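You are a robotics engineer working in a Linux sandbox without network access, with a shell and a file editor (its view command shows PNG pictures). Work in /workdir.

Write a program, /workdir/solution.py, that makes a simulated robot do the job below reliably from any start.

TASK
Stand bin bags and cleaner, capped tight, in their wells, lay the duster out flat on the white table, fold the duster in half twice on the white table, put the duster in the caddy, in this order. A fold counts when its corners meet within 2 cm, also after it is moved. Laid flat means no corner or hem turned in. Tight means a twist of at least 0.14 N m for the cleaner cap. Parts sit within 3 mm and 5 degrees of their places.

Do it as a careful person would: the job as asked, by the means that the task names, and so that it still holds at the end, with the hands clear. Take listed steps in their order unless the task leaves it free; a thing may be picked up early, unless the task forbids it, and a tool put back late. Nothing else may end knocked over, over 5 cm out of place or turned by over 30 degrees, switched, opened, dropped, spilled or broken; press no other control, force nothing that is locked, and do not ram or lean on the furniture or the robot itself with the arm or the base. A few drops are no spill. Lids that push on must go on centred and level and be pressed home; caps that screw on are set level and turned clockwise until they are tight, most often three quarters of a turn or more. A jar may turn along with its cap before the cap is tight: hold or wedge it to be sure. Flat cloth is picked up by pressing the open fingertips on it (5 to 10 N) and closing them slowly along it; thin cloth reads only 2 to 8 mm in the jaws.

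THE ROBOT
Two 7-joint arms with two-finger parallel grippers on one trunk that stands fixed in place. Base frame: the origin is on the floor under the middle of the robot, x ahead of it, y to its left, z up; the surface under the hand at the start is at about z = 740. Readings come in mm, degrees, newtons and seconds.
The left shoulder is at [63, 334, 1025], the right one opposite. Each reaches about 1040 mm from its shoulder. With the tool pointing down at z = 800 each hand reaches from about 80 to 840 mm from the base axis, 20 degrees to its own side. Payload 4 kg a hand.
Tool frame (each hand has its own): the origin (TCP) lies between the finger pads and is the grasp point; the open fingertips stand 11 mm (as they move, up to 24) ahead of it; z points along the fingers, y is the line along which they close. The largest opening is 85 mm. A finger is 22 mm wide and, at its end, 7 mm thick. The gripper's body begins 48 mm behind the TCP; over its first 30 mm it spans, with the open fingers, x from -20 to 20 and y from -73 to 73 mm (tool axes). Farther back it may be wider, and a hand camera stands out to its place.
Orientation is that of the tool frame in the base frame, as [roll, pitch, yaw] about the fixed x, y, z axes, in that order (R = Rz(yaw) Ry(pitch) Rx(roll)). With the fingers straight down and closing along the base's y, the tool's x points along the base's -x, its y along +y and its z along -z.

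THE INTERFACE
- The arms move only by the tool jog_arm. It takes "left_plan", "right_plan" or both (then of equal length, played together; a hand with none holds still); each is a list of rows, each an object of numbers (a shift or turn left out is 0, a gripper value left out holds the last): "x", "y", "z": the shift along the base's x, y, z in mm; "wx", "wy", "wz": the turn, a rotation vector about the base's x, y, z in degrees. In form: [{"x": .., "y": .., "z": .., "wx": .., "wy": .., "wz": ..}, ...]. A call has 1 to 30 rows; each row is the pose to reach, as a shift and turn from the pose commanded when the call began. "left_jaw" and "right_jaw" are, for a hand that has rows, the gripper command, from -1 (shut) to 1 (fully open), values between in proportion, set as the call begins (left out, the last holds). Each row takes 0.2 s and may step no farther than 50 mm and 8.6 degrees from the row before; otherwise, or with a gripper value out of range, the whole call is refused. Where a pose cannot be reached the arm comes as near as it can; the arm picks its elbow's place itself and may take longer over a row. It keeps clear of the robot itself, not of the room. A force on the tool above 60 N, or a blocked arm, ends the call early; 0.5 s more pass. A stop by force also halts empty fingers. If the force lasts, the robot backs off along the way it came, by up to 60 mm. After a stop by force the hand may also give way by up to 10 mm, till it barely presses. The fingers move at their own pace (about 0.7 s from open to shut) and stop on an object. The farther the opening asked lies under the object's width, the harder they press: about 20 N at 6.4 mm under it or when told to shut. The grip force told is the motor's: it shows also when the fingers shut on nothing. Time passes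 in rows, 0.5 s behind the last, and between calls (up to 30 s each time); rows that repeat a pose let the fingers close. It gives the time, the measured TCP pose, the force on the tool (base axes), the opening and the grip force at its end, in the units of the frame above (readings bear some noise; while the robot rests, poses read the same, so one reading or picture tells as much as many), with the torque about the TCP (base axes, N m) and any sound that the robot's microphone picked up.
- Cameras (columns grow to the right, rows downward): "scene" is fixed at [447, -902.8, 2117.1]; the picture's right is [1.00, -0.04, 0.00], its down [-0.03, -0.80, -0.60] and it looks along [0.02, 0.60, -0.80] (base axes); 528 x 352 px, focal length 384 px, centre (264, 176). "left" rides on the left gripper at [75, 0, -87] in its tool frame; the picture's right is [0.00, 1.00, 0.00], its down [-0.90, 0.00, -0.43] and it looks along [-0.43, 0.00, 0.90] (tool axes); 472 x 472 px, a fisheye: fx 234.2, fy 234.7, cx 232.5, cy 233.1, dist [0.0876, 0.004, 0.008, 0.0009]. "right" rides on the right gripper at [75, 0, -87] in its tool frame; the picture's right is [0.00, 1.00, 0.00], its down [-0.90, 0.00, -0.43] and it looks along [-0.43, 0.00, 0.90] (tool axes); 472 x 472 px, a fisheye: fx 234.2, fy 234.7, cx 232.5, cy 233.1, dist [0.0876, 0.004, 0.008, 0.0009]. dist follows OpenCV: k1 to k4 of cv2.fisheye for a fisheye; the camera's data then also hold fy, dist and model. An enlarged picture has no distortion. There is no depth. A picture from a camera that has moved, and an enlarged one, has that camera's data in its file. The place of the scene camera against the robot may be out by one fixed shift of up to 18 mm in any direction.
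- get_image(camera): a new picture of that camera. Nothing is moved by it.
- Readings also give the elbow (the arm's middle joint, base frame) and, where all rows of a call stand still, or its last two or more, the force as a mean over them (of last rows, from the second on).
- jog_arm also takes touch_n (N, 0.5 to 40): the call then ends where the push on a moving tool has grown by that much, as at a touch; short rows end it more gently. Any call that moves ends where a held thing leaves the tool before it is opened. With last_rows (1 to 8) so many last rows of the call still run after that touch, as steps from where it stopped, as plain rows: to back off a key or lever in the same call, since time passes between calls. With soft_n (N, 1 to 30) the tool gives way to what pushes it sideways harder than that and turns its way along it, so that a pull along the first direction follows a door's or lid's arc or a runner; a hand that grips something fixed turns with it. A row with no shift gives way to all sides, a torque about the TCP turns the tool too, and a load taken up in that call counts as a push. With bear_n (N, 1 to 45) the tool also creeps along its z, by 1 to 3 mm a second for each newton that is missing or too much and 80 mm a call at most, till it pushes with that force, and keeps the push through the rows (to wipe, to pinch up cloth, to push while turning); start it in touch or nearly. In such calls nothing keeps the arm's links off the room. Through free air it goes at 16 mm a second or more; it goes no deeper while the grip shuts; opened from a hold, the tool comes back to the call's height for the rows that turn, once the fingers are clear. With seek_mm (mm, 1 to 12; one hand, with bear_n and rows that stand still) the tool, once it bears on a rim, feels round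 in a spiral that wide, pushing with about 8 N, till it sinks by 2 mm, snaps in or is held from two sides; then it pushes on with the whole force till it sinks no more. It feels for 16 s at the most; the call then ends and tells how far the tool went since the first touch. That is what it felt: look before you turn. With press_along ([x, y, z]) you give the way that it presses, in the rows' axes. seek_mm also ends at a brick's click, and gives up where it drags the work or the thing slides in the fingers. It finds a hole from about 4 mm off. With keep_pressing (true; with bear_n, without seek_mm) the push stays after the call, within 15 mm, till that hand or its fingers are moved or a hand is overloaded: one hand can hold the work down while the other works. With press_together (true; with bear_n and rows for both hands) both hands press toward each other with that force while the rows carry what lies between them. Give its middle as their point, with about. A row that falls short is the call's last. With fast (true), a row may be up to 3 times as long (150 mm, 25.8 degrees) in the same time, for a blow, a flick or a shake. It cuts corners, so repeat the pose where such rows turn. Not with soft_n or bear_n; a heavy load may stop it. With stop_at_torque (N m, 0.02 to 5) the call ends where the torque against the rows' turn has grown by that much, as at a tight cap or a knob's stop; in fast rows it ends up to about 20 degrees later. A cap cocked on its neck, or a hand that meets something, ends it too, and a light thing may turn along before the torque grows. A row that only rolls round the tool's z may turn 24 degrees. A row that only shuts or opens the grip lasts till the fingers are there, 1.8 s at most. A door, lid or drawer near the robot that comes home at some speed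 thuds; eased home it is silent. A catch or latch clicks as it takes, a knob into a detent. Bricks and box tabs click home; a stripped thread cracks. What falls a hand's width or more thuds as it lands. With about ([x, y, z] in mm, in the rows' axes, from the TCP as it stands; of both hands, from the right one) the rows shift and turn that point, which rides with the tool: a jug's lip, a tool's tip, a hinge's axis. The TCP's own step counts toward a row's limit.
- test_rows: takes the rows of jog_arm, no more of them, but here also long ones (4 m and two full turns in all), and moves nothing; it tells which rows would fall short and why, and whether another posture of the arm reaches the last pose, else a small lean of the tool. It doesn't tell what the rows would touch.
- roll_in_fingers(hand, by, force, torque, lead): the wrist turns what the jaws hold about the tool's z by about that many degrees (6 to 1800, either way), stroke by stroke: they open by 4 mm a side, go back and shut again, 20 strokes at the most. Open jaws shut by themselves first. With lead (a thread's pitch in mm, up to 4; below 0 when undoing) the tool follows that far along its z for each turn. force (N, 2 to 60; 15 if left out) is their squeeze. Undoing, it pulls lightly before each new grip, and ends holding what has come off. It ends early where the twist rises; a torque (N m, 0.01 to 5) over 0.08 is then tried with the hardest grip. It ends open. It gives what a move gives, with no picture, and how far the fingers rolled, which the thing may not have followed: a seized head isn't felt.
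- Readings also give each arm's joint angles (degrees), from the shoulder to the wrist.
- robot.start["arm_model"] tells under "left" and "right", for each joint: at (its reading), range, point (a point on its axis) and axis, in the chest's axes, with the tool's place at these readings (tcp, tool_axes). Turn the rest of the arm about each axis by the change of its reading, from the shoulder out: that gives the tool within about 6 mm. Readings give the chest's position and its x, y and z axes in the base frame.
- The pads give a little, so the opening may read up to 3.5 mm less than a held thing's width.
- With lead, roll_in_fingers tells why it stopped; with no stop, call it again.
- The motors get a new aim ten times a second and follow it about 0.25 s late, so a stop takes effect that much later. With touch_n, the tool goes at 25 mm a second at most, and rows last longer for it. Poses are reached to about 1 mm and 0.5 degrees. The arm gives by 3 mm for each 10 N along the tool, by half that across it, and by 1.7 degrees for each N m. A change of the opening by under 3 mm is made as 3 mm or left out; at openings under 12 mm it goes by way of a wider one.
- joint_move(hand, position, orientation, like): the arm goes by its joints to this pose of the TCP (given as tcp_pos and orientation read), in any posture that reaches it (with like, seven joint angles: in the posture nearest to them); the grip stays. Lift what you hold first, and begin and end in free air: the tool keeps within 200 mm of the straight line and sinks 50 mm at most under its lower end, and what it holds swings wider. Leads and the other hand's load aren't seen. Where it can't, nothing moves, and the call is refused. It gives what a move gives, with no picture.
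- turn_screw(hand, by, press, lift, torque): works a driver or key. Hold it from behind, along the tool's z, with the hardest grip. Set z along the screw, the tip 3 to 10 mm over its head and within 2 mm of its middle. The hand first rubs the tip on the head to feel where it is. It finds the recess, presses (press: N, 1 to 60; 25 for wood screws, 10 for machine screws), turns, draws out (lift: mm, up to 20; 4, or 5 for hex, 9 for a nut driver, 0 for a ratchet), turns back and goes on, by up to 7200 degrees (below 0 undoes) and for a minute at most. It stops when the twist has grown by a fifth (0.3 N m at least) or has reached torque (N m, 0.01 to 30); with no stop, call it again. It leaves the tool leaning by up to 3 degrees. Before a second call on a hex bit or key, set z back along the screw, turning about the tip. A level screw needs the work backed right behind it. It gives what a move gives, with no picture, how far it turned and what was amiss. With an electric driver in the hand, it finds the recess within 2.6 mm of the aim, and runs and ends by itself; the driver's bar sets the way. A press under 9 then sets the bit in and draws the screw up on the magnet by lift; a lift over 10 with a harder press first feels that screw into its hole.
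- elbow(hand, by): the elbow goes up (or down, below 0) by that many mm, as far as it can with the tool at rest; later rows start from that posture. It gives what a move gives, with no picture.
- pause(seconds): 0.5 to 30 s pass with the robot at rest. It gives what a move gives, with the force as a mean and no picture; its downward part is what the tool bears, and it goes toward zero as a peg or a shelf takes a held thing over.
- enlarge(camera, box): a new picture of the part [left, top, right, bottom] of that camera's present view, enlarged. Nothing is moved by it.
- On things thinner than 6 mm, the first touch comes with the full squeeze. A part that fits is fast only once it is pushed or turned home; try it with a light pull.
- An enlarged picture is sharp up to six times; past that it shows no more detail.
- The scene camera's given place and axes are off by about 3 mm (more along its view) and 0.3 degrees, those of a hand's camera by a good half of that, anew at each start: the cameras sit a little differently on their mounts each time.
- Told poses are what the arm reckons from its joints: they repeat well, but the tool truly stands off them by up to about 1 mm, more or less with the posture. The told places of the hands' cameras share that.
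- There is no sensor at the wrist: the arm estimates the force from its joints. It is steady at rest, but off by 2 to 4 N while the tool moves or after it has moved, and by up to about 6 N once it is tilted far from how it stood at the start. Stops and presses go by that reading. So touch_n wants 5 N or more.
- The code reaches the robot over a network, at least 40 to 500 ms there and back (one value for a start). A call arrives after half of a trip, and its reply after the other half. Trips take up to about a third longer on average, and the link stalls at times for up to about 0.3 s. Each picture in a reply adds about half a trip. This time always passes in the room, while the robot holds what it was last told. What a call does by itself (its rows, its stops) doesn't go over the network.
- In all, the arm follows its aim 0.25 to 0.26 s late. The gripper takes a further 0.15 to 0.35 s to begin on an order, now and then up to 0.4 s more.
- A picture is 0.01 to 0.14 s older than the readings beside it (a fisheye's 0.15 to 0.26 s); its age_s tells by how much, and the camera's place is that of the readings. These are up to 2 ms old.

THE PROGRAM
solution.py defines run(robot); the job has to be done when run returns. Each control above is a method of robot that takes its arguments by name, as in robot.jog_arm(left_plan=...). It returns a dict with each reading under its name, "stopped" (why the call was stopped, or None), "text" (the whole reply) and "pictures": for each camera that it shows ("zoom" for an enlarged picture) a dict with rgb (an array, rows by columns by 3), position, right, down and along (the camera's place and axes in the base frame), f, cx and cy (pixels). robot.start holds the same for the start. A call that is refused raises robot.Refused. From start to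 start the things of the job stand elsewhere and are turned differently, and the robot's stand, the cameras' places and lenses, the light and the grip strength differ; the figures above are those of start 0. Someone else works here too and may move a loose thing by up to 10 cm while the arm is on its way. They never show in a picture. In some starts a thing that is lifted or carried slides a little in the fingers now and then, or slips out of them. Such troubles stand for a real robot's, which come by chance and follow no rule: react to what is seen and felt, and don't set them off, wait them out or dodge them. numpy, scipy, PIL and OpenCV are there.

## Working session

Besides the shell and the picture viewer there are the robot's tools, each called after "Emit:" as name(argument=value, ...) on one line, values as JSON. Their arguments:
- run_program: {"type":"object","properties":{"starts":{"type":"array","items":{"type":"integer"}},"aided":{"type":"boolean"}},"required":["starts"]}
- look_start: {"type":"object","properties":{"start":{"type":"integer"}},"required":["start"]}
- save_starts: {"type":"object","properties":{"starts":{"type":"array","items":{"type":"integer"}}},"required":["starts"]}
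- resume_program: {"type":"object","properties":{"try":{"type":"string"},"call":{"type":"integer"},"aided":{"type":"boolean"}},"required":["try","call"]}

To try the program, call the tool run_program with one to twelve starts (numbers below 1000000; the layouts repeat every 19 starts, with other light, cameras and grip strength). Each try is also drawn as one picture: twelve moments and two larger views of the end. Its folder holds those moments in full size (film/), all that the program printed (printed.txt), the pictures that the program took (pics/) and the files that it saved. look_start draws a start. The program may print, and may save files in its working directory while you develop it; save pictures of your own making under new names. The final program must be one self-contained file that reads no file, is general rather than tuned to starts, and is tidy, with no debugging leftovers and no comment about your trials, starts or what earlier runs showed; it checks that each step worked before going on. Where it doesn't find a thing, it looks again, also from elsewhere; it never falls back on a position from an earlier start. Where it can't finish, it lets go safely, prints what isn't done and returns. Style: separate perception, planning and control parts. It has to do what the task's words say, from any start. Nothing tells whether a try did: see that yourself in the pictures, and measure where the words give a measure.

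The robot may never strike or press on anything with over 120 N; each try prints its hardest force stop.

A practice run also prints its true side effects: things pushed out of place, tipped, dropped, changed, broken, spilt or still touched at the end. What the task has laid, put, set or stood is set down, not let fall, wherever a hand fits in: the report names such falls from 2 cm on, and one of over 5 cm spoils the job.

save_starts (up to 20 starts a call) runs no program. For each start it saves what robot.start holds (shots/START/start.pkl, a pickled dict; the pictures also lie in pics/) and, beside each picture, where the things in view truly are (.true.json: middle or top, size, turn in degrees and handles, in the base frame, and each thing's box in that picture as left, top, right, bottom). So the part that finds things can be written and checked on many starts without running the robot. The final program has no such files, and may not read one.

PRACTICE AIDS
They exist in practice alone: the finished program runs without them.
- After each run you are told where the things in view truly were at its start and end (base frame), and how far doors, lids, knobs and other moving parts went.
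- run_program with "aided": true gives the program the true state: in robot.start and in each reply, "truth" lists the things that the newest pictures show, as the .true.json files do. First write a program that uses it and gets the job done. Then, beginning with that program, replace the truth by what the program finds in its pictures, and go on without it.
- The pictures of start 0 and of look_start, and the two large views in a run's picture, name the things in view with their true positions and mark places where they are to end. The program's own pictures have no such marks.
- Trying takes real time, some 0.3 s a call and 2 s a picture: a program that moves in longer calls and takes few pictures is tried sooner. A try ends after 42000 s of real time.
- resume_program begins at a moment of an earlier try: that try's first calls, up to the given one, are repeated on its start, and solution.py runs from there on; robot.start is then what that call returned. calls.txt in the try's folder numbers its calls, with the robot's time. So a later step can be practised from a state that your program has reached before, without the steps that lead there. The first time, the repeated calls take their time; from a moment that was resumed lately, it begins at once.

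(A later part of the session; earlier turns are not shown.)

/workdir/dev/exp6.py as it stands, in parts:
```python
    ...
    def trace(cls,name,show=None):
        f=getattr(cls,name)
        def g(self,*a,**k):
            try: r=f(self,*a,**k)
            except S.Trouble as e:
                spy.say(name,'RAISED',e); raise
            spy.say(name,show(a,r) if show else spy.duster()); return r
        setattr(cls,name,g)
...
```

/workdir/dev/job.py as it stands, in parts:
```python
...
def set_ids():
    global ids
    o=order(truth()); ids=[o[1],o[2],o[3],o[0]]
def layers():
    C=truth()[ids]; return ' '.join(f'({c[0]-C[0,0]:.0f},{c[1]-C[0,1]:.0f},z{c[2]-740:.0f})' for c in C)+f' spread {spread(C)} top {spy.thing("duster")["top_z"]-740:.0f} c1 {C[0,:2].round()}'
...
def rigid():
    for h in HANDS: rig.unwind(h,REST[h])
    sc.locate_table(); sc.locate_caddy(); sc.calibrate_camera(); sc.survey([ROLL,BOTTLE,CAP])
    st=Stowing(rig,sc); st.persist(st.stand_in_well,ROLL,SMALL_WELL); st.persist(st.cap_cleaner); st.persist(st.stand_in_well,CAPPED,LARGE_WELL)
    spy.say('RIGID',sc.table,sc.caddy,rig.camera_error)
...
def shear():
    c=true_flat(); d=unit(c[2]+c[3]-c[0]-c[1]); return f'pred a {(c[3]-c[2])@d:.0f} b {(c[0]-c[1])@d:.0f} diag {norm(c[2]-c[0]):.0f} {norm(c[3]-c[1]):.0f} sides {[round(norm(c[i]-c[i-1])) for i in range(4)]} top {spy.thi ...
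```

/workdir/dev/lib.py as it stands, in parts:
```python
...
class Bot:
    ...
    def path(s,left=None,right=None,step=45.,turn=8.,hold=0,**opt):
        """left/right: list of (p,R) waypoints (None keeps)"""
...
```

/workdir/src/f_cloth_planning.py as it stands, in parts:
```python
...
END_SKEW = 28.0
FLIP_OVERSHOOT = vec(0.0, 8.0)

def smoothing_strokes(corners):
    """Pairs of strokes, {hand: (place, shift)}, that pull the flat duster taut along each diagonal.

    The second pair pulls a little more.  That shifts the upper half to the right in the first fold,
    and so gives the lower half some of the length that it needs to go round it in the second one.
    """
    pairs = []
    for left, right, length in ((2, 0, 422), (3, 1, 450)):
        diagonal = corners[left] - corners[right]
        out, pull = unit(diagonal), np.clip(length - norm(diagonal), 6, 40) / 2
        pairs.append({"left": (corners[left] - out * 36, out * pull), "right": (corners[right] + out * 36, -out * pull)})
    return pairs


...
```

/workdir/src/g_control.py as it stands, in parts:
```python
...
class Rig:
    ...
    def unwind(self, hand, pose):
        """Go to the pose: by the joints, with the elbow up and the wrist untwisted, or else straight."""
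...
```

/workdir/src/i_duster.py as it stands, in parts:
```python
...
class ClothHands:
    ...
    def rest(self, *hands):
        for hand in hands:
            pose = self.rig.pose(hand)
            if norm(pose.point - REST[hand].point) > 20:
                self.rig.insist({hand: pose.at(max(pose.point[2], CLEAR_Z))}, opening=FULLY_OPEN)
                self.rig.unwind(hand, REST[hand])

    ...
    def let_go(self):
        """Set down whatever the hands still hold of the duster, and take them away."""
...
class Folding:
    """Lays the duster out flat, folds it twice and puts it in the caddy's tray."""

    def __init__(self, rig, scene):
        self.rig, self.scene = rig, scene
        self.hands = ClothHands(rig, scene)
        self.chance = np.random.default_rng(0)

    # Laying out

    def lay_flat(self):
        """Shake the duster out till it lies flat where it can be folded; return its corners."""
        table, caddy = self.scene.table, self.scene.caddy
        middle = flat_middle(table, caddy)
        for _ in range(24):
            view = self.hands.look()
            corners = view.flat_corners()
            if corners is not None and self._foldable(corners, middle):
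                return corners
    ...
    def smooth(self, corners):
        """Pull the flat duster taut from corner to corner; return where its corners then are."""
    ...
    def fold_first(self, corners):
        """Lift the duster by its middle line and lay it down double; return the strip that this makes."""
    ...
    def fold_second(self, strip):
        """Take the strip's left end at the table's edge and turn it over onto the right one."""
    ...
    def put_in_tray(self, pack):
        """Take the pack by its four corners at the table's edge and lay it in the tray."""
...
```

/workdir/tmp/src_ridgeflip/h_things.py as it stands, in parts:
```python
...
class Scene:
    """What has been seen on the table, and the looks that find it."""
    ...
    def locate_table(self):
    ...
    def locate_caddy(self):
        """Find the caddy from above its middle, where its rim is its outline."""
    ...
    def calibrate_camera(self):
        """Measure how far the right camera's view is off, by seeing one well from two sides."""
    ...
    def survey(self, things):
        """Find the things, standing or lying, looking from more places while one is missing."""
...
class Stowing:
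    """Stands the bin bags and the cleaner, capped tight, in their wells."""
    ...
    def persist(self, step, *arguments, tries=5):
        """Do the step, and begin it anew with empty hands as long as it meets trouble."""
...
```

```bash
cd /workdir && cat src/b_vision.py; cat dev/viz.py
```

```text
# ======================================================================
# Perception
# ======================================================================

class TopView:
    """Pictures from one viewpoint, redrawn as seen from straight above on the level z.

    Rows run along x and columns along y; later pictures cover earlier ones.
    """

    def __init__(self, cameras, centre, half, z, step):
        self.camera, self.z, self.step = cameras[0], z, step
        half = np.broadcast_to(np.asarray(half, float), 2)
        self.origin = np.asarray(centre, float)[:2] - half
        rows, columns = np.mgrid[:int(2 * half[0] / step), :int(2 * half[1] / step)]
        self.places = np.dstack([self.origin[0] + rows * step, self.origin[1] + columns * step,
                                 np.full(rows.shape, z)])
        self.rgb = np.ones(rows.shape + (3,), np.float32)
        self.seen = np.zeros(rows.shape, bool)
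        for camera in cameras:
            pixels = camera.project(self.places).astype(np.float32)
            last = vec(*camera.rgb.shape[1::-1]) - 1
            margin = np.minimum(pixels, last - pixels).min(-1)
            share = np.where(self.seen, np.clip((margin - 2) / 12, 0, 1), margin > 0)[..., None]
            drawn = cv2.remap(camera.rgb.astype(np.float32), pixels[..., 0], pixels[..., 1], cv2.INTER_CUBIC,
                              borderMode=cv2.BORDER_REPLICATE)
            self.rgb += (share * (drawn.clip(1, 255) - self.rgb)).astype(np.float32)
            self.seen |= margin > 0

    def place(self, cell):
        return self.origin + np.asarray(cell, float) * self.step

    def cell(self, place):
        return (np.asarray(place, float)[..., :2] - self.origin) / self.step

    def sample(self, image, places):
        cells = np.moveaxis(self.cell(places), -1, 0)
        return ndimage.map_coordinates(np.asarray(image, np.float32), cells, order=1, mode="nearest")

    def disc(self, diameter):
        size = int(diameter / self.step) | 1
        return cv2.getStructuringElement(cv2.MORPH_ELLIPSE, (size, size))

    def morph(self, image, operation, diameter):
        if image.dtype == bool:
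            return cv2.morphologyEx(image.astype(np.uint8), operation, self.disc(diameter)) > 0
        return cv2.morphologyEx(image, operation, self.disc(diameter))

    def blur(self, image, sigma):
        return cv2.GaussianBlur(np.asarray(image, np.float32), (0, 0), sigma / self.step)

    def outline_of(self, mask):
        contours, _ = cv2.findContours(mask.astype(np.uint8), cv2.RETR_EXTERNAL, cv2.CHAIN_APPROX_NONE)
        return self.place(max(contours, key=len)[:, 0, ::-1]) if contours else np.zeros((0, 2))


def largest_patch(mask):
    labels, count = ndimage.label(mask)
    if not count:
        return mask
    return ndimage.binary_fill_holes(labels == 1 + np.argmax(np.bincount(labels.ravel())[1:]))


def colour_gains(rgb):
    """The factors that take out the colour cast which the brightest grey parts of a picture show."""
    pixels = rgb.reshape(-1, 3)[::7].astype(float)
    grey = pixels[pixels.min(1) > 0.7 * pixels.max(1)]
    white = grey[grey.sum(1) >= np.percentile(grey.sum(1), 70)].mean(0)
    return (white.mean() / white).astype(np.float32)


def ramp(values, low, high):
    return np.clip((values - low) / (high - low), 0, 1)


def colour_shares(rgb):
    """How much each pixel is of the caddy's blue, of the cleaner's teal, and black."""
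    red, green, blue = np.moveaxis(rgb.astype(np.float32), -1, 0)
    blueness = ramp(np.minimum(blue - red, 2.5 * (blue - green)) / (blue + 10), 0.12, 0.24)
    teal = ramp((green - red) / (green + 10), 0.05, 0.2) * ramp((green - blue) / (green + 10), 0.0, 0.05)
    teal *= ramp((blue - red) / (green + 10), -0.02, 0.04)
    black = ramp(green / np.percentile(green, 85), 0.6, 0.4) * (1 - blueness) * (1 - teal)
    return {"blue": blueness, "teal": teal, "black": black}


# ----------------------------------------------------------------------
# Table and caddy
# ----------------------------------------------------------------------

@dataclass
class Table:
    """The white table's top, from its near right corner `low` to its far left corner `high`."""
    low: np.ndarray
    high: np.ndarray

    def holds(self, places, margin=0.0):
        places = np.asarray(places)[..., :2]
        return ((places > self.low + margin) & (places < self.high - margin)).all(-1)


def find_table(camera):
    """The table, from a picture of its near and left edges; None if they do not show."""
    view = TopView([camera], (370, 400), (230, 400), TABLE_Z, 2.0)
    light = np.log(view.blur(view.rgb.mean(-1), 1.5) + 10)
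    grey = view.blur(view.rgb[..., 2], 2) > 0.7 * view.blur(view.rgb[..., 1], 2) - 3
    usable = view.morph(view.seen & grey, cv2.MORPH_ERODE, 16)
    usable[:6] = usable[-6:] = usable[:, :6] = usable[:, -6:] = False

    def edges(light, usable, sign):
        light = ndimage.uniform_filter1d(light, 7, axis=1)
        rise = np.roll(light, -1, axis=0) - np.roll(light, 1, axis=0)
        step = rise - (np.roll(rise, 4, axis=0) + np.roll(rise, -4, axis=0)) / 2
        sharp = np.tanh(np.minimum(np.abs(rise), np.abs(step)) / 0.04) * usable * np.where(rise * sign > 0, 1, 0.55)
        share = sharp.sum(1) / np.maximum(usable.sum(1), 0.6 * usable.shape[1])
        rising = np.where(share > 0.62, (np.abs(rise) * usable).sum(1), 0)
        return np.flatnonzero((rising > 0) & (rising == ndimage.maximum_filter1d(rising, 21)))

    middle = slice(0, int(view.cell(vec(0, 480))[1]))
    near = edges(light[:, middle], usable[:, middle], 1)
    if not len(near):
        return None
    top = slice(near[-1] + 5, near[-1] + 130)
    left = edges(light[top].T, usable[top].T, -1)
    left = left[left > middle.stop]
    if not len(left):
        return None
    corner = view.place((near[-1], left[0]))
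    return Table(corner - vec(0, TABLE_SIZE[1]), corner + vec(TABLE_SIZE[0], 0))


CADDY_SIZE = vec(220, 300)
CADDY_RIM_Z = TABLE_Z + 30
WELL_RIM_Z = TABLE_Z + 45
CADDY_FLOOR_Z = TABLE_Z + 4
TRAY_HALF = 107.0


@dataclass
class Caddy:
    """The caddy's middle and the way from its wells to its tray."""
    middle: np.ndarray
    to_tray: np.ndarray

    def place(self, across, along):
        return self.middle + vec(self.to_tray[1], -self.to_tray[0]) * across + self.to_tray * along

    def gap(self, places):
        """How far the places lie outside the caddy's walls."""
        offset = np.asarray(places)[..., :2] - self.middle
        local = np.abs(np.stack([cross2(offset.T, self.to_tray).T, offset @ self.to_tray], -1))
        return np.linalg.norm(np.maximum(local - CADDY_SIZE / 2, 0), axis=-1)

    @property
    def tray(self):
        return self.place(0, 40)


def blue_patch(cameras, table):
    """The outline of the largest blue patch over the table, at the height of the caddy's rim."""
    view = TopView(cameras, (table.low + table.high) / 2, TABLE_SIZE / 2, CADDY_RIM_Z, 1.5)
    mask = view.morph((colour_shares(view.rgb)["blue"] > 0.5) & view.seen, cv2.MORPH_OPEN, 4)
    outline = view.outline_of(largest_patch(view.morph(mask, cv2.MORPH_CLOSE, 12)))
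    return outline if len(outline) > 200 else None


def fit_caddy(outline):
    """The caddy, if the outline is that of its whole rim; the wells are taken to be to the right."""
    middle, sides, angle = cv2.minAreaRect(outline.astype(np.float32))
    if np.abs(np.sort(sides) - CADDY_SIZE).max() > 9:
        return None
    lengthwise = direction(angle + (90 if sides[1] > sides[0] else 0))
    return Caddy(vec(*middle), lengthwise * np.sign(lengthwise[1]))


# ----------------------------------------------------------------------
# Round things
# ----------------------------------------------------------------------

@dataclass(frozen=True)
class Round:
    """A round thing.

    `rims` are the radii of the circles on its top, whose edge has the colour `top`, if any.
    Its side has the colour `side` at the `marked` heights and not at the `plain` ones.
    """
    name: str
    radius: float
    height: float
    rims: tuple
    top: str
    side: str = ""
    marked: tuple = ()
    plain: tuple = ()


ROLL = Round("bin bag roll", 18.0, 120.0, (18.0,), "black", "black", (8, 30, 53, 97, 113), (66, 84))
BOTTLE = Round("cleaner bottle", 25.0, 140.0, (3.5, 11.5, 12.5), "", "teal", (51, 96.5), (20, 36, 112))
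CAP = Round("cleaner cap", 17.0, 21.0, (17.0,), "teal", "teal", (4, 17))
CAPPED = replace(BOTTLE, name="capped cleaner", height=147.0, rims=CAP.rims, top=CAP.top)
SMALL_WELL = Round("small well", 23.0, 45.0, (20.8, 22.6), "blue")
LARGE_WELL = Round("large well", 30.0, 45.0, (25.8, 28.0, 29.9), "blue")
WELL_PLACES = {SMALL_WELL: (-56, -112), LARGE_WELL: (52, -112)}


class SideView:
    """One picture's colours, for asking where on the table a round thing shows."""

    def __init__(self, camera, table):
        self.camera, self.table = camera, table
        self.shares = colour_shares(camera.rgb)

    def _sample(self, colour, points, against_table):
        pixels = self.camera.project(points)
        share = ndimage.map_coordinates(self.shares[colour], np.moveaxis(pixels[..., ::-1], -1, 0), order=1)
        if colour == "black" and against_table:
            share *= self.table.holds(self.camera.slide(points, TABLE_Z), 3)
        return share

    def match(self, thing, feet, axis):
        """From 0 to 1, how like the thing the picture is where it would run from `feet` along `axis`."""
        front = self.camera.position - feet
        front -= np.outer(front @ axis, axis)
        front /= np.linalg.norm(front, axis=1, keepdims=True) + 1e-9
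        side = np.cross(axis, front)

        def share(height, offsets, against_table=True):
            return np.mean([self._sample(thing.side, feet + axis * height + front * ahead + side * aside,
                                         against_table) for ahead, aside in offsets], axis=0)

        def facing(height):
            return share(height, [direction(angle) * thing.radius for angle in (-50, -17, 17, 50)],
                         against_table=height * axis[2] < 20)

        beside = [(0, -thing.radius - 7), (0, thing.radius + 7)]
        marks = [facing(height) - 0.7 * share(height, beside) for height in thing.marked]
        plain = np.mean([facing(height) for height in thing.plain or (-6, thing.height + 6)], axis=0)
        if thing is CAP and axis[2]:
            marks.append(share(thing.height, [(ahead, aside) for ahead in (-10, 0, 10) for aside in (-10, 0, 10)]))
            plain = share(thing.height, [(-thing.radius - 7, 0)]) + share(0, [(thing.radius + 7, 0)])
        return (np.min(marks, axis=0) + np.mean(marks, axis=0)) / 2 - 0.6 * plain


def level_axes(angles):
    return [np.append(direction(angle), 0) for angle in angles]


def likely_places(views, thing, low, high, axes=((0, 0, 1),), step=3.0):
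    """(match, middle, axis) of the places between two corners that look most like the thing."""
    grid = np.mgrid[low[0]:high[0]:step, low[1]:high[1]:step].reshape(2, -1).T
    found = []
    for axis in np.asarray(axes, float):
        height = thing.height / 2 if axis[2] else thing.radius
        middles = np.column_stack([grid, np.full(len(grid), TABLE_Z + height)])
        matches = np.array([view.match(thing, middles - axis * thing.height / 2, axis) for view in views])
        match = (np.sort(matches, axis=0)[-2:].mean(0)).clip(0)
        for _ in range(3):
            best = match.argmax()
            found.append((float(match[best]), middles[best], axis))
            match[np.linalg.norm(grid - grid[best], axis=1) < 30] = 0
    return sorted(found, key=lambda place: -place[0])


def find_rims(camera, thing, near, reach):
    """The middle of the thing's top within `reach` of `near`, and from 0 to 1 how clearly it shows."""
    outer = max(thing.rims) + 2
    view = TopView([camera], near, reach + outer, near[2], 0.25)
    slope_x, slope_y = np.gradient(np.log(view.blur(view.rgb[..., 0], 0.3) + 10))
    slope = (slope_x + 1j * slope_y) * view.seen
    edges = slope ** 2 / (np.abs(slope) ** 2 + 0.007 ** 2)
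    half = int(outer / view.step)
    x, y = np.mgrid[-half:half + 1, -half:half + 1] * view.step
    rings = sum(np.exp(-0.5 * ((np.hypot(x, y) - radius) / 0.25) ** 2) for radius in thing.rims)
    score = signal.fftconvolve(edges, rings / rings.sum() * np.exp(-2j * np.arctan2(y, x)), "same").real
    score[np.linalg.norm(view.places[..., :2] - near[:2], axis=-1) > reach] = 0
    peak = np.unravel_index(score.argmax(), score.shape)
    if score[peak] <= 0:
        return near, 0.0
    labels, _ = ndimage.label(score > 0.85 * score[peak])
    middle = view.place(ndimage.center_of_mass(score * (labels == labels[peak])))
    rim = middle + np.array([direction(angle) for angle in range(0, 360, 10)]) * (outer - 3)
    shares = {colour: view.sample(share, rim).mean() for colour, share in colour_shares(view.rgb).items()}
    fits = shares[thing.top] > 0.4 if thing.top else shares["blue"] + shares["teal"] < 0.4
    return at_height(middle, near[2]), float(score[peak] * fits)


def shows_hollow(camera, top):
    """Whether the cap, seen from straight above, shows its dark inside."""
    view = TopView([camera], top, CAP.radius, top[2], 0.5)
    spokes = np.array([direction(angle) for angle in range(0, 360, 10)])
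    inside, rim = (view.sample(view.rgb[..., 1], top[:2] + spokes * radius) for radius in (9, 15))
    return np.median(inside / rim) < 0.7
import json, glob, os, sys, cv2, numpy as np
def load_src(parts=None):
    import types
    m=types.ModuleType('sol'); sys.modules['sol']=m
    for f in sorted(glob.glob('/workdir/src/*.py')):
        exec(compile(open(f).read(),f,'exec'),m.__dict__)
    return m
def load_pic(S,f,gains=None):
    d=json.load(open(f[:-4]+'.json')); d['rgb']=cv2.imread(f)[...,::-1].copy(); d['rgb']=d['rgb']*(gains if gains is not None else 1); return S.Camera(d)
def draw(v,corners=(),truth=(),gain=1.4,scale=1):
    im=np.clip(v.rgb[...,::-1]*gain,0,255).astype(np.uint8).copy()
    if scale!=1: im=cv2.resize(im,None,fx=scale,fy=scale,interpolation=cv2.INTER_CUBIC)
    px=lambda p: tuple(int(round(a)) for a in (v.cell(np.array(p)[:2])[::-1]+0.5)*scale-0.5)
    for i,t in enumerate(truth):
        t=v.camera.slide(np.array(t,float),v.z); cv2.circle(im,px(t),7,(255,255,0),1); cv2.putText(im,str(i),px(t+[-6,6,0]),0,0.4,(255,255,0),1)
    for c in corners:
        for h in c.hems: cv2.line(im,px(c.tip),px(c.tip[:2]+18*np.array([np.cos(np.radians(h)),np.sin(np.radians(h))])),(0,0,255),1)
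        cv2.putText(im,f'{c.score:.2f}',px(c.tip[:2]+[14,4]),0,0.4,(0,255,255),1)
    return im
def grid(ims,cols):
    H=max(i.shape[0] for i in ims); W=max(i.shape[1] for i in ims)
    ims=[cv2.copyMakeBorder(i if i.ndim==3 else cv2.cvtColor(i,cv2.COLOR_GRAY2BGR),0,H-i.shape[0],0,W-i.shape[1],cv2.BORDER_CONSTANT) for i in ims]
    cols=min(cols,len(ims))
    while len(ims)%cols: ims.append(np.zeros_like(ims[0]))
    return np.vstack([np.hstack(ims[j:j+cols]) for j in range(0,len(ims),cols)])
```

```bash
cd /workdir && grep -v '^    c' runs/082_start1/log.txt | cut -c1-260 | tail -22; ls runs/082_start1 runs/082_start1/film; nproc; free -g | head -2
```

```text
[9 t=329 r=7] START [3, 0, 1, 2] pred a 2 b 8 diag 413 420 sides [292, 294, 297, 295] top 10
[33 t=380 r=64] look area 1.00 runs [298, 298, 292, 290] corners 11
[33 t=380 r=64] smooth pred a -23 b -17 diag 424 396 sides [288, 286, 294, 293] top 11
[40 t=399 r=97] pinch {'left': ([480.0, 105.0], -4, 266, 1, 4.0), 'right': ([462.0, -161.0], -4, 86, 1, 4.0)}
[42 t=410 r=140] carry [[523,-132,750],[520,163,758],[521,161,749],[520,-136,744]] open=0.49 top=765
[48 t=420 r=172] release [[521,-132,750],[520,163,757],[521,162,749],[518,-136,744]] open=0.51 top=757
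[56 t=437 r=183] look area 0.53 runs [302, 150, 150] corners 6
[56 t=437 r=183] inspect FL [524. 165.] FR [ 526. -136.] skew -0.1 size [157. 302.] area 0.529 || left (-1,1,z17) right (3,4,z10) c4 [521. 162.] c1 [ 518. -136.]
[71 t=471 r=225] look area 0.51 runs [302, 148, 142, 60] corners 4
[71 t=471 r=225] inspect FL [518. 569.] FR [525. 272.] skew 1.1 size [154. 299.] area 0.515 || left (0,1,z14) right (3,4,z10) c4 [520. 568.] c1 [523. 269.]
[75 t=483 r=236] clamp (4.7, 'left (-1,0,z25) right (3,4,z10) c4 [520. 563.] c1 [524. 270.]')
[76 t=489 r=256] carry [[526,274,749],[517,257,757],[524,269,768],[523,269,744]] open=0.25 top=781
[84 t=506 r=273] look area 0.26 runs [138, 134, 76] corners 5
[84 t=506 r=273] inspect FL [529. 413.] FR [526. 262.] skew 0.0 size [153. 153.] area 0.259 || (0,0,z3) (3,4,z8) (-1,-11,z6) (5,7,z20) spread 19 top 37 c1 [524. 270.]
[99 t=536 r=326] look area 0.25 runs [158, 144] corners 3
[99 t=536 r=326] inspect FL [463. 376.] FR [477. 232.] skew 6.5 size [150. 154.] area 0.252 || (0,0,z3) (-2,-3,z8) (0,13,z6) (-2,-5,z20) spread 18 top 36 c1 [321. 354.]
[109 t=560 r=357] look area 0.25 runs [146, 104, 54] corners 5
[109 t=560 r=357] inspect FL [373. 361.] FR [370. 216.] skew 1.7 size [152. 163.] area 0.254 || (0,0,z-3) (-3,-3,z1) (0,13,z5) (-5,-6,z17) spread 20 top 34 c1 [228. 357.]
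[113 t=574 r=369] clamp (8.6, '(0,0,z15) (-3,-1,z17) (1,15,z24) (-4,-2,z22) spread 18 top 35 c1 [227. 352.]')
[115 t=587 r=424] carry [[455,-290,790],[460,-274,800],[453,-291,794],[457,-288,789]] open=0.24 top=803
[125 t=605 r=443] look area 0.25 runs [134, 80, 48] corners 5
[125 t=605 r=443] inspect FL [ 576. -258.] FR [ 617. -395.] skew 11.3 size [151. 159.] area 0.250 || (0,0,z12) (-4,-3,z16) (-3,6,z25) (-10,-16,z28) spread 23 top 52 c1 [ 456. -275.]
runs/082_start1:
calls.txt
film
film.png
k009_look.pkl
k033_look.pkl
k056_look.pkl
k071_look.pkl
k084_look.pkl
k099_look.pkl
k109_look.pkl
k125_look.pkl
log.txt
pics
printed.txt
solution.py
v009_look.png
v033_look.png
v056_look.png
v071_look.png
v084_look.png
v099_look.png
v109_look.png
v125_look.png

runs/082_start1/film:
00_323s.png
01_342s.png
02_360s.png
03_379s.png
04_399s.png
05_422s.png
06_469s.png
07_496s.png
08_528s.png
09_559s.png
10_589s.png
11_606s.png
2
               total        used        free      shared  buff/cache   available
Mem:               3           0           3           0           0           3
```

```bash
cd /workdir && cat > src/j_job.py <<'EOF'


# ======================================================================
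# The job
# ======================================================================

def look_round(rig, scene):
    for hand in HANDS:
        rig.unwind(hand, REST[hand])
    scene.locate_table()
    scene.locate_caddy()
    scene.calibrate_camera()
    scene.survey([ROLL, BOTTLE, CAP])


def run(robot):
    rig = Rig(robot)
    scene = Scene(rig)
    stowing = Stowing(rig, scene)
    steps = {
        "find the things": lambda: look_round(rig, scene),
        "stand the bin bags in their well": lambda: stowing.persist(stowing.stand_in_well, ROLL, SMALL_WELL),
        "cap the cleaner tight": lambda: stowing.persist(stowing.cap_cleaner),
        "stand the cleaner in its well": lambda: stowing.persist(stowing.stand_in_well, CAPPED, LARGE_WELL),
        "lay the duster out, fold it twice and put it in the caddy": lambda: Folding(rig, scene).fold_and_stow(),
    }
    for done, (name, step) in enumerate(steps.items()):
        try:
            step()
        except Trouble as trouble:
            print(f"Stopped, since {trouble}. Not done: {'; '.join(list(steps)[done:])}.")
            return
        print(f"Done: {name}.")
EOF
python3 - <<'EOF'
import re
p='/workdir/src/i_duster.py'; s=open(p).read()
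s=s.replace('''    # Laying out

    def lay_flat(self):''','''    def fold_and_stow(self, tries=4):
        """Do all of it, and begin anew with laying out as long as a step fails."""
        for left in reversed(range(tries)):
            try:
                strip = self.fold_first(self.smooth(self.lay_flat()))
                self.put_in_tray(self.fold_second(strip))
                self.hands.rest(*HANDS)
                return
            except Trouble as trouble:
                print(f"Trouble: {trouble}.")
                self.hands.let_go()
                if not left or isinstance(trouble, Lost):
                    raise

    # Laying out

    def lay_flat(self):''')
open(p,'w').write(s)
p='/workdir/src/f_cloth_planning.py'; s=open(p).read()
s=s.replace("(3, 1, 450)","(3, 1, 442)").replace("FLIP_OVERSHOOT = vec(0.0, 8.0)","FLIP_OVERSHOOT = vec(0.0, 4.0)")
open(p,'w').write(s)
EOF
cat >> dev/job.py <<'EOF'
def flat_done(a,r):
    set_ids(); return 'FLAT '+shear()
trace(Folding,'lay_flat',flat_done)
def full(tries=1):
    global fo,hands
    rigid(); fo=Folding(rig,sc); hands=fo.hands; fo.fold_and_stow(tries); spy.say('END',layers())
EOF
cat > tmp/trials.py <<'EOF'
exec(open('/workdir/dev/job.py').read())
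full(1)
EOF
cat > dev/build.sh <<'EOF'
cd /workdir; cat src/*.py > solution.py; python3 -m pyflakes solution.py 2>/dev/null; python3 -c "import solution"; wc -l solution.py
EOF
cat > dev/stub.sh <<'EOF'
cd /workdir; printf "import sys; sys.path.insert(0,'/workdir/dev')\nfrom exp6 import run\n" > solution.py
EOF
sh dev/build.sh; sh dev/stub.sh
```

```text
2012 solution.py
```

Emit:
run_program(starts=[38,50,42,41,48,53,43,46,54,45], aided=true)

```text
start 38: the program ran to its end; ended at 636 s after 329 calls; force stops 0; side effects: none; picture: runs/084_start38/film.png
truly, at the start (base frame, mm): cleaner bottle middle [416.0, -391.0, 810.0], turned 164.0 degrees; bin bag roll middle [462.0, -20.0, 800.0], turned -177.0 degrees; cleaner cap middle [428.0, -115.0, 750.0], turned 123.0 degrees; duster middle [631.0, 436.0, 761.0], its own corners [[515.0, 394.0, 761.0], [624.0, 346.0, 748.0], [640.0, 396.0, 794.0], [670.0, 582.0, 743.0]], 31% lying open; white table top [640.0, 90.0, 740.0], turned -90.0 degrees; caddy top [620.0, -180.0, 744.0], turned -90.0 degrees; caddy middle [620.0, -220.0, 762.0], turned -90.0 degrees
truly, at the end (base frame, mm): cleaner bottle middle [672.0, -332.0, 814.0], turned 26.0 degrees; bin bag roll middle [566.0, -332.0, 804.0], turned 48.0 degrees; cleaner cap middle [672.0, -332.0, 881.0], turned -44.0 degrees; duster middle [554.0, 163.0, 748.0], its own corners [[583.0, 21.0, 743.0], [587.0, 310.0, 743.0], [620.0, 309.0, 748.0], [630.0, 17.0, 744.0]], 50% lying open; white table top [640.0, 90.0, 740.0], turned -90.0 degrees; caddy top [621.0, -180.0, 744.0], turned -90.0 degrees; caddy middle [621.0, -220.0, 762.0], turned -90.0 degrees; rag middle [570.0, -679.0, 752.0], its own corners [[525.0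, -614.0, 743.0], [520.0, -625.0, 749.0], [498.0, -630.0, 743.0], [512.0, -619.0, 758.0]], 31% lying open

start 50: the program ran to its end; ended at 656 s after 386 calls; force stops 0; side effects: none; picture: runs/084_start50/film.png
truly, at the start (base frame, mm): cleaner bottle middle [398.0, -344.0, 810.0], turned -108.0 degrees; bin bag roll middle [400.0, -181.0, 800.0], turned -63.0 degrees; cleaner cap middle [348.0, -14.0, 750.0], turned -37.0 degrees; duster middle [588.0, 366.0, 760.0], its own corners [[500.0, 450.0, 756.0], [539.0, 275.0, 745.0], [567.0, 303.0, 794.0], [682.0, 480.0, 743.0]], 34% lying open; white table top [590.0, 90.0, 740.0], turned -90.0 degrees; caddy top [570.0, -180.0, 744.0], turned -90.0 degrees; caddy middle [570.0, -220.0, 762.0], turned -90.0 degrees
truly, at the end (base frame, mm): cleaner bottle middle [620.0, -332.0, 814.0], turned 115.0 degrees; bin bag roll middle [515.0, -332.0, 804.0], turned 177.0 degrees; cleaner cap middle [620.0, -332.0, 881.0], turned 126.0 degrees; duster middle [561.0, 158.0, 748.0], its own corners [[599.0, 298.0, 745.0], [586.0, 309.0, 744.0], [585.0, 13.0, 749.0], [591.0, 8.0, 747.0]], 51% lying open; white table top [590.0, 90.0, 740.0], turned -90.0 degrees; caddy top [570.0, -180.0, 744.0], turned -90.0 degrees; caddy middle [570.0, -220.0, 762.0], turned -90.0 degrees; rag middle [520.0, -679.0, 752.0], its own corners [[475.0, -614.0, 743.0], [470.0, -626.0, 749.0], [448.0, -631.0, 743.0], [462.0, -619.0, 758.0]], 31% lying open; order thirteen bag middle [710.0, -650.0, 868.0], turned -87.0 degrees

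start 42: the program ran to its end; ended at 778 s after 443 calls; force stops 0; side effects: none; picture: runs/084_start42/film.png
truly, at the start (base frame, mm): cleaner bottle middle [441.0, -301.0, 810.0], turned -83.0 degrees; bin bag roll middle [455.0, -72.0, 800.0], turned -163.0 degrees; cleaner cap middle [479.0, -210.0, 750.0], turned 174.0 degrees; duster middle [691.0, 376.0, 760.0], its own corners [[586.0, 439.0, 751.0], [661.0, 276.0, 745.0], [685.0, 309.0, 791.0], [766.0, 504.0, 743.0]], 33% lying open; white table top [690.0, 40.0, 740.0], turned -90.0 degrees; caddy top [670.0, -230.0, 744.0], turned -90.0 degrees; caddy middle [670.0, -270.0, 762.0], turned -90.0 degrees
truly, at the end (base frame, mm): cleaner bottle middle [720.0, -382.0, 814.0], turned 155.0 degrees; bin bag roll middle [616.0, -382.0, 804.0], turned 78.0 degrees; cleaner cap middle [720.0, -382.0, 881.0], turned 38.0 degrees; duster middle [668.0, -234.0, 761.0], its own corners [[596.0, -176.0, 779.0], [593.0, -191.0, 747.0], [604.0, -176.0, 761.0], [599.0, -172.0, 775.0]], 26% lying open; white table top [690.0, 40.0, 740.0], turned -90.0 degrees; caddy top [670.0, -230.0, 744.0], turned -90.0 degrees; caddy middle [670.0, -270.0, 762.0], turned -90.0 degrees

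start 41: the program ran to its end; ended at 782 s after 389 calls; force stops 0; side effects: none; picture: runs/084_start41/film.png
truly, at the start (base frame, mm): cleaner bottle middle [306.0, -490.0, 810.0], turned -30.0 degrees; bin bag roll middle [300.0, -104.0, 800.0], turned 133.0 degrees; cleaner cap middle [272.0, -233.0, 750.0], turned 137.0 degrees; duster middle [369.0, 335.0, 761.0], its own corners [[269.0, 266.0, 758.0], [385.0, 249.0, 749.0], [390.0, 304.0, 790.0], [366.0, 487.0, 743.0]], 32% lying open; white table top [490.0, 40.0, 740.0], turned -90.0 degrees; caddy top [470.0, -230.0, 744.0], turned -90.0 degrees; caddy middle [470.0, -270.0, 762.0], turned -90.0 degrees
truly, at the end (base frame, mm): cleaner bottle middle [520.0, -382.0, 814.0], turned -166.0 degrees; bin bag roll middle [415.0, -382.0, 804.0], turned -2.0 degrees; cleaner cap middle [520.0, -382.0, 881.0], turned -30.0 degrees; duster middle [550.0, 109.0, 753.0], its own corners [[586.0, 259.0, 755.0], [595.0, 255.0, 743.0], [585.0, -39.0, 747.0], [604.0, -37.0, 743.0]], 36% lying open; white table top [490.0, 40.0, 740.0], turned -90.0 degrees; caddy top [470.0, -230.0, 744.0], turned -90.0 degrees; caddy middle [470.0, -270.0, 762.0], turned -90.0 degrees; order thirteen bag middle [610.0, -700.0, 868.0], turned -87.0 degrees; rag middle [420.0, -729.0, 752.0], its own corners [[375.0, -664.0, 743.0], [370.0, -675.0, 749.0], [348.0, -680.0, 743.0], [362.0, -669.0, 758.0]], 31% lying open

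start 48: the program ran to its end; ended at 728 s after 405 calls; force stops 0; side effects: none; picture: runs/084_start48/film.png
truly, at the start (base frame, mm): cleaner bottle middle [284.0, -452.0, 810.0], turned 132.0 degrees; bin bag roll middle [322.0, -329.0, 800.0], turned 83.0 degrees; cleaner cap middle [278.0, -383.0, 750.0], turned -91.0 degrees; duster middle [409.0, 298.0, 760.0], its own corners [[290.0, 342.0, 756.0], [389.0, 195.0, 745.0], [408.0, 231.0, 793.0], [471.0, 434.0, 743.0]], 33% lying open; white table top [490.0, -60.0, 740.0], turned -90.0 degrees; caddy top [470.0, -330.0, 744.0], turned -90.0 degrees; caddy middle [470.0, -370.0, 762.0], turned -90.0 degrees
truly, at the end (base frame, mm): cleaner bottle middle [521.0, -482.0, 814.0], turned 12.0 degrees; bin bag roll middle [415.0, -482.0, 804.0], turned -8.0 degrees; cleaner cap middle [521.0, -482.0, 881.0], turned 163.0 degrees; duster middle [244.0, 294.0, 753.0], its own corners [[178.0, 368.0, 763.0], [171.0, 367.0, 750.0], [170.0, 356.0, 740.0], [175.0, 346.0, 735.0]], 26% lying open; white table top [490.0, -60.0, 740.0], turned -90.0 degrees; caddy top [470.0, -330.0, 744.0], turned -90.0 degrees; caddy middle [470.0, -370.0, 762.0], turned -90.0 degrees; door lever middle [822.0, 662.0, 1021.0], turned to -0.0 degrees (shut 0.0, open 40.0)
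truly, parts that move: door lever turns from 0 (shut) to 40 (open) degrees: -0 at the start, -0 to -0 on the way, -0 at the end

start 53: the program ran to its end; ended at 1086 s after 528 calls; force stops 0; side effects: none; picture: runs/084_start53/film.png
truly, at the start (base frame, mm): cleaner bottle middle [534.0, -470.0, 810.0], turned 79.0 degrees; bin bag roll middle [508.0, -242.0, 800.0], turned 61.0 degrees; cleaner cap middle [518.0, -24.0, 750.0], turned -141.0 degrees; duster middle [636.0, 405.0, 761.0], its own corners [[525.0, 452.0, 751.0], [625.0, 305.0, 745.0], [634.0, 338.0, 803.0], [678.0, 548.0, 743.0]], 32% lying open; white table top [690.0, 40.0, 740.0], turned -90.0 degrees; caddy top [670.0, -230.0, 744.0], turned -90.0 degrees; caddy middle [670.0, -270.0, 762.0], turned -90.0 degrees
truly, at the end (base frame, mm): cleaner bottle middle [721.0, -381.0, 814.0], turned -26.0 degrees; bin bag roll middle [616.0, -382.0, 804.0], turned -44.0 degrees; cleaner cap middle [721.0, -381.0, 881.0], turned 84.0 degrees; duster middle [451.0, 262.0, 752.0], its own corners [[365.0, 163.0, 741.0], [376.0, 320.0, 737.0], [370.0, 323.0, 741.0], [376.0, 357.0, 756.0]], 36% lying open; white table top [690.0, 40.0, 740.0], turned -90.0 degrees; caddy top [670.0, -230.0, 744.0], turned -90.0 degrees; caddy middle [670.0, -270.0, 762.0], turned -90.0 degrees

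start 43: the program ran to its end; ended at 705 s after 408 calls; force stops 0; side effects: none; picture: runs/084_start43/film.png
truly, at the start (base frame, mm): cleaner bottle middle [438.0, -538.0, 810.0], turned -85.0 degrees; bin bag roll middle [459.0, -314.0, 800.0], turned -133.0 degrees; cleaner cap middle [410.0, -116.0, 750.0], turned -6.0 degrees; duster middle [589.0, 292.0, 761.0], its own corners [[483.0, 233.0, 760.0], [598.0, 205.0, 748.0], [610.0, 256.0, 786.0], [594.0, 445.0, 743.0]], 31% lying open; white table top [640.0, -60.0, 740.0], turned -90.0 degrees; caddy top [620.0, -330.0, 744.0], turned -90.0 degrees; rag middle [571.0, -829.0, 752.0], its own corners [[525.0, -764.0, 743.0], [520.0, -775.0, 749.0], [498.0, -780.0, 743.0], [513.0, -769.0, 758.0]], 31% lying open
truly, at the end (base frame, mm): cleaner bottle middle [671.0, -481.0, 814.0], turned 170.0 degrees; bin bag roll middle [566.0, -483.0, 804.0], turned 137.0 degrees; cleaner cap middle [671.0, -481.0, 881.0], turned -142.0 degrees; duster middle [621.0, -335.0, 759.0], its own corners [[552.0, -280.0, 778.0], [551.0, -268.0, 760.0], [548.0, -271.0, 749.0], [549.0, -285.0, 747.0]], 27% lying open; white table top [640.0, -60.0, 740.0], turned -90.0 degrees; caddy top [620.0, -330.0, 744.0], turned -90.0 degrees; caddy middle [620.0, -370.0, 762.0], turned -90.0 degrees

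start 46: the program ran to its end; ended at 708 s after 334 calls; force stops 0; side effects: none; picture: runs/084_start46/film.png
truly, at the start (base frame, mm): cleaner bottle middle [283.0, -24.0, 810.0], turned -94.0 degrees; bin bag roll middle [290.0, -178.0, 800.0], turned 156.0 degrees; cleaner cap middle [294.0, -351.0, 750.0], turned 98.0 degrees; duster middle [405.0, 339.0, 761.0], its own corners [[302.0, 273.0, 759.0], [417.0, 252.0, 749.0], [423.0, 303.0, 792.0], [407.0, 491.0, 743.0]], 31% lying open; white table top [490.0, 40.0, 740.0], turned -90.0 degrees; caddy top [470.0, -230.0, 744.0], turned -90.0 degrees; caddy middle [470.0, -270.0, 762.0], turned -90.0 degrees
truly, at the end (base frame, mm): cleaner bottle middle [521.0, -382.0, 814.0], turned 124.0 degrees; bin bag roll middle [415.0, -383.0, 804.0], turned 31.0 degrees; cleaner cap middle [521.0, -382.0, 881.0], turned -59.0 degrees; duster middle [536.0, 103.0, 747.0], its own corners [[589.0, -48.0, 754.0], [614.0, 245.0, 744.0], [586.0, 256.0, 746.0], [593.0, -36.0, 743.0]], 53% lying open; white table top [490.0, 40.0, 740.0], turned -90.0 degrees; caddy top [470.0, -230.0, 744.0], turned -90.0 degrees; caddy middle [470.0, -270.0, 762.0], turned -90.0 degrees; order thirteen bag middle [610.0, -700.0, 868.0], turned -87.0 degrees; rag middle [420.0, -729.0, 752.0], its own corners [[375.0, -664.0, 743.0], [370.0, -676.0, 749.0], [348.0, -681.0, 743.0], [362.0, -669.0, 758.0]], 31% lying open

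start 54: the program ran to its end; ended at 831 s after 459 calls; force stops 0; side effects: none; picture: runs/084_start54/film.png
truly, at the start (base frame, mm): cleaner bottle middle [455.0, -404.0, 810.0], turned 114.0 degrees; bin bag roll middle [440.0, -482.0, 800.0], turned -100.0 degrees; cleaner cap middle [469.0, -298.0, 750.0], turned 47.0 degrees; duster middle [671.0, 268.0, 761.0], its own corners [[555.0, 311.0, 751.0], [660.0, 168.0, 745.0], [661.0, 194.0, 791.0], [730.0, 407.0, 743.0]], 32% lying open; white table top [690.0, -10.0, 740.0], turned -90.0 degrees; caddy top [670.0, -280.0, 744.0], turned -90.0 degrees; caddy middle [670.0, -320.0, 762.0], turned -90.0 degrees
truly, at the end (base frame, mm): cleaner bottle middle [720.0, -433.0, 814.0], turned -10.0 degrees; bin bag roll middle [615.0, -433.0, 804.0], turned -115.0 degrees; cleaner cap middle [720.0, -433.0, 881.0], turned -78.0 degrees; duster middle [677.0, -275.0, 761.0], its own corners [[600.0, -223.0, 747.0], [609.0, -209.0, 750.0], [607.0, -206.0, 758.0], [600.0, -222.0, 765.0]], 27% lying open; white table top [690.0, -10.0, 740.0], turned -90.0 degrees; caddy top [670.0, -280.0, 744.0], turned -90.0 degrees; caddy middle [670.0, -320.0, 762.0], turned -90.0 degrees

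start 45: the program ran to its end; ended at 1359 s after 800 calls; force stops 0; side effects: none; picture: runs/084_start45/film.png
truly, at the start (base frame, mm): cleaner bottle middle [335.0, -418.0, 810.0], turned -114.0 degrees; bin bag roll middle [322.0, -544.0, 800.0], turned -122.0 degrees; cleaner cap middle [288.0, -191.0, 750.0], turned 10.0 degrees; duster middle [534.0, 286.0, 759.0], its own corners [[409.0, 329.0, 746.0], [502.0, 195.0, 746.0], [526.0, 220.0, 791.0], [599.0, 426.0, 743.0]], 33% lying open; white table top [540.0, -60.0, 740.0], turned -90.0 degrees; caddy top [520.0, -330.0, 744.0], turned -90.0 degrees
truly, at the end (base frame, mm): cleaner bottle middle [570.0, -482.0, 814.0], turned 124.0 degrees; bin bag roll middle [466.0, -482.0, 804.0], turned -167.0 degrees; cleaner cap middle [570.0, -482.0, 881.0], turned -172.0 degrees; duster middle [460.0, -25.0, 744.0], its own corners [[537.0, -176.0, 743.0], [539.0, 121.0, 743.0], [318.0, 122.0, 743.0], [318.0, -167.0, 743.0]], 88% lying open; white table top [540.0, -60.0, 740.0], turned -90.0 degrees; caddy top [520.0, -330.0, 744.0], turned -90.0 degrees; caddy middle [520.0, -370.0, 762.0], turned -90.0 degrees
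```

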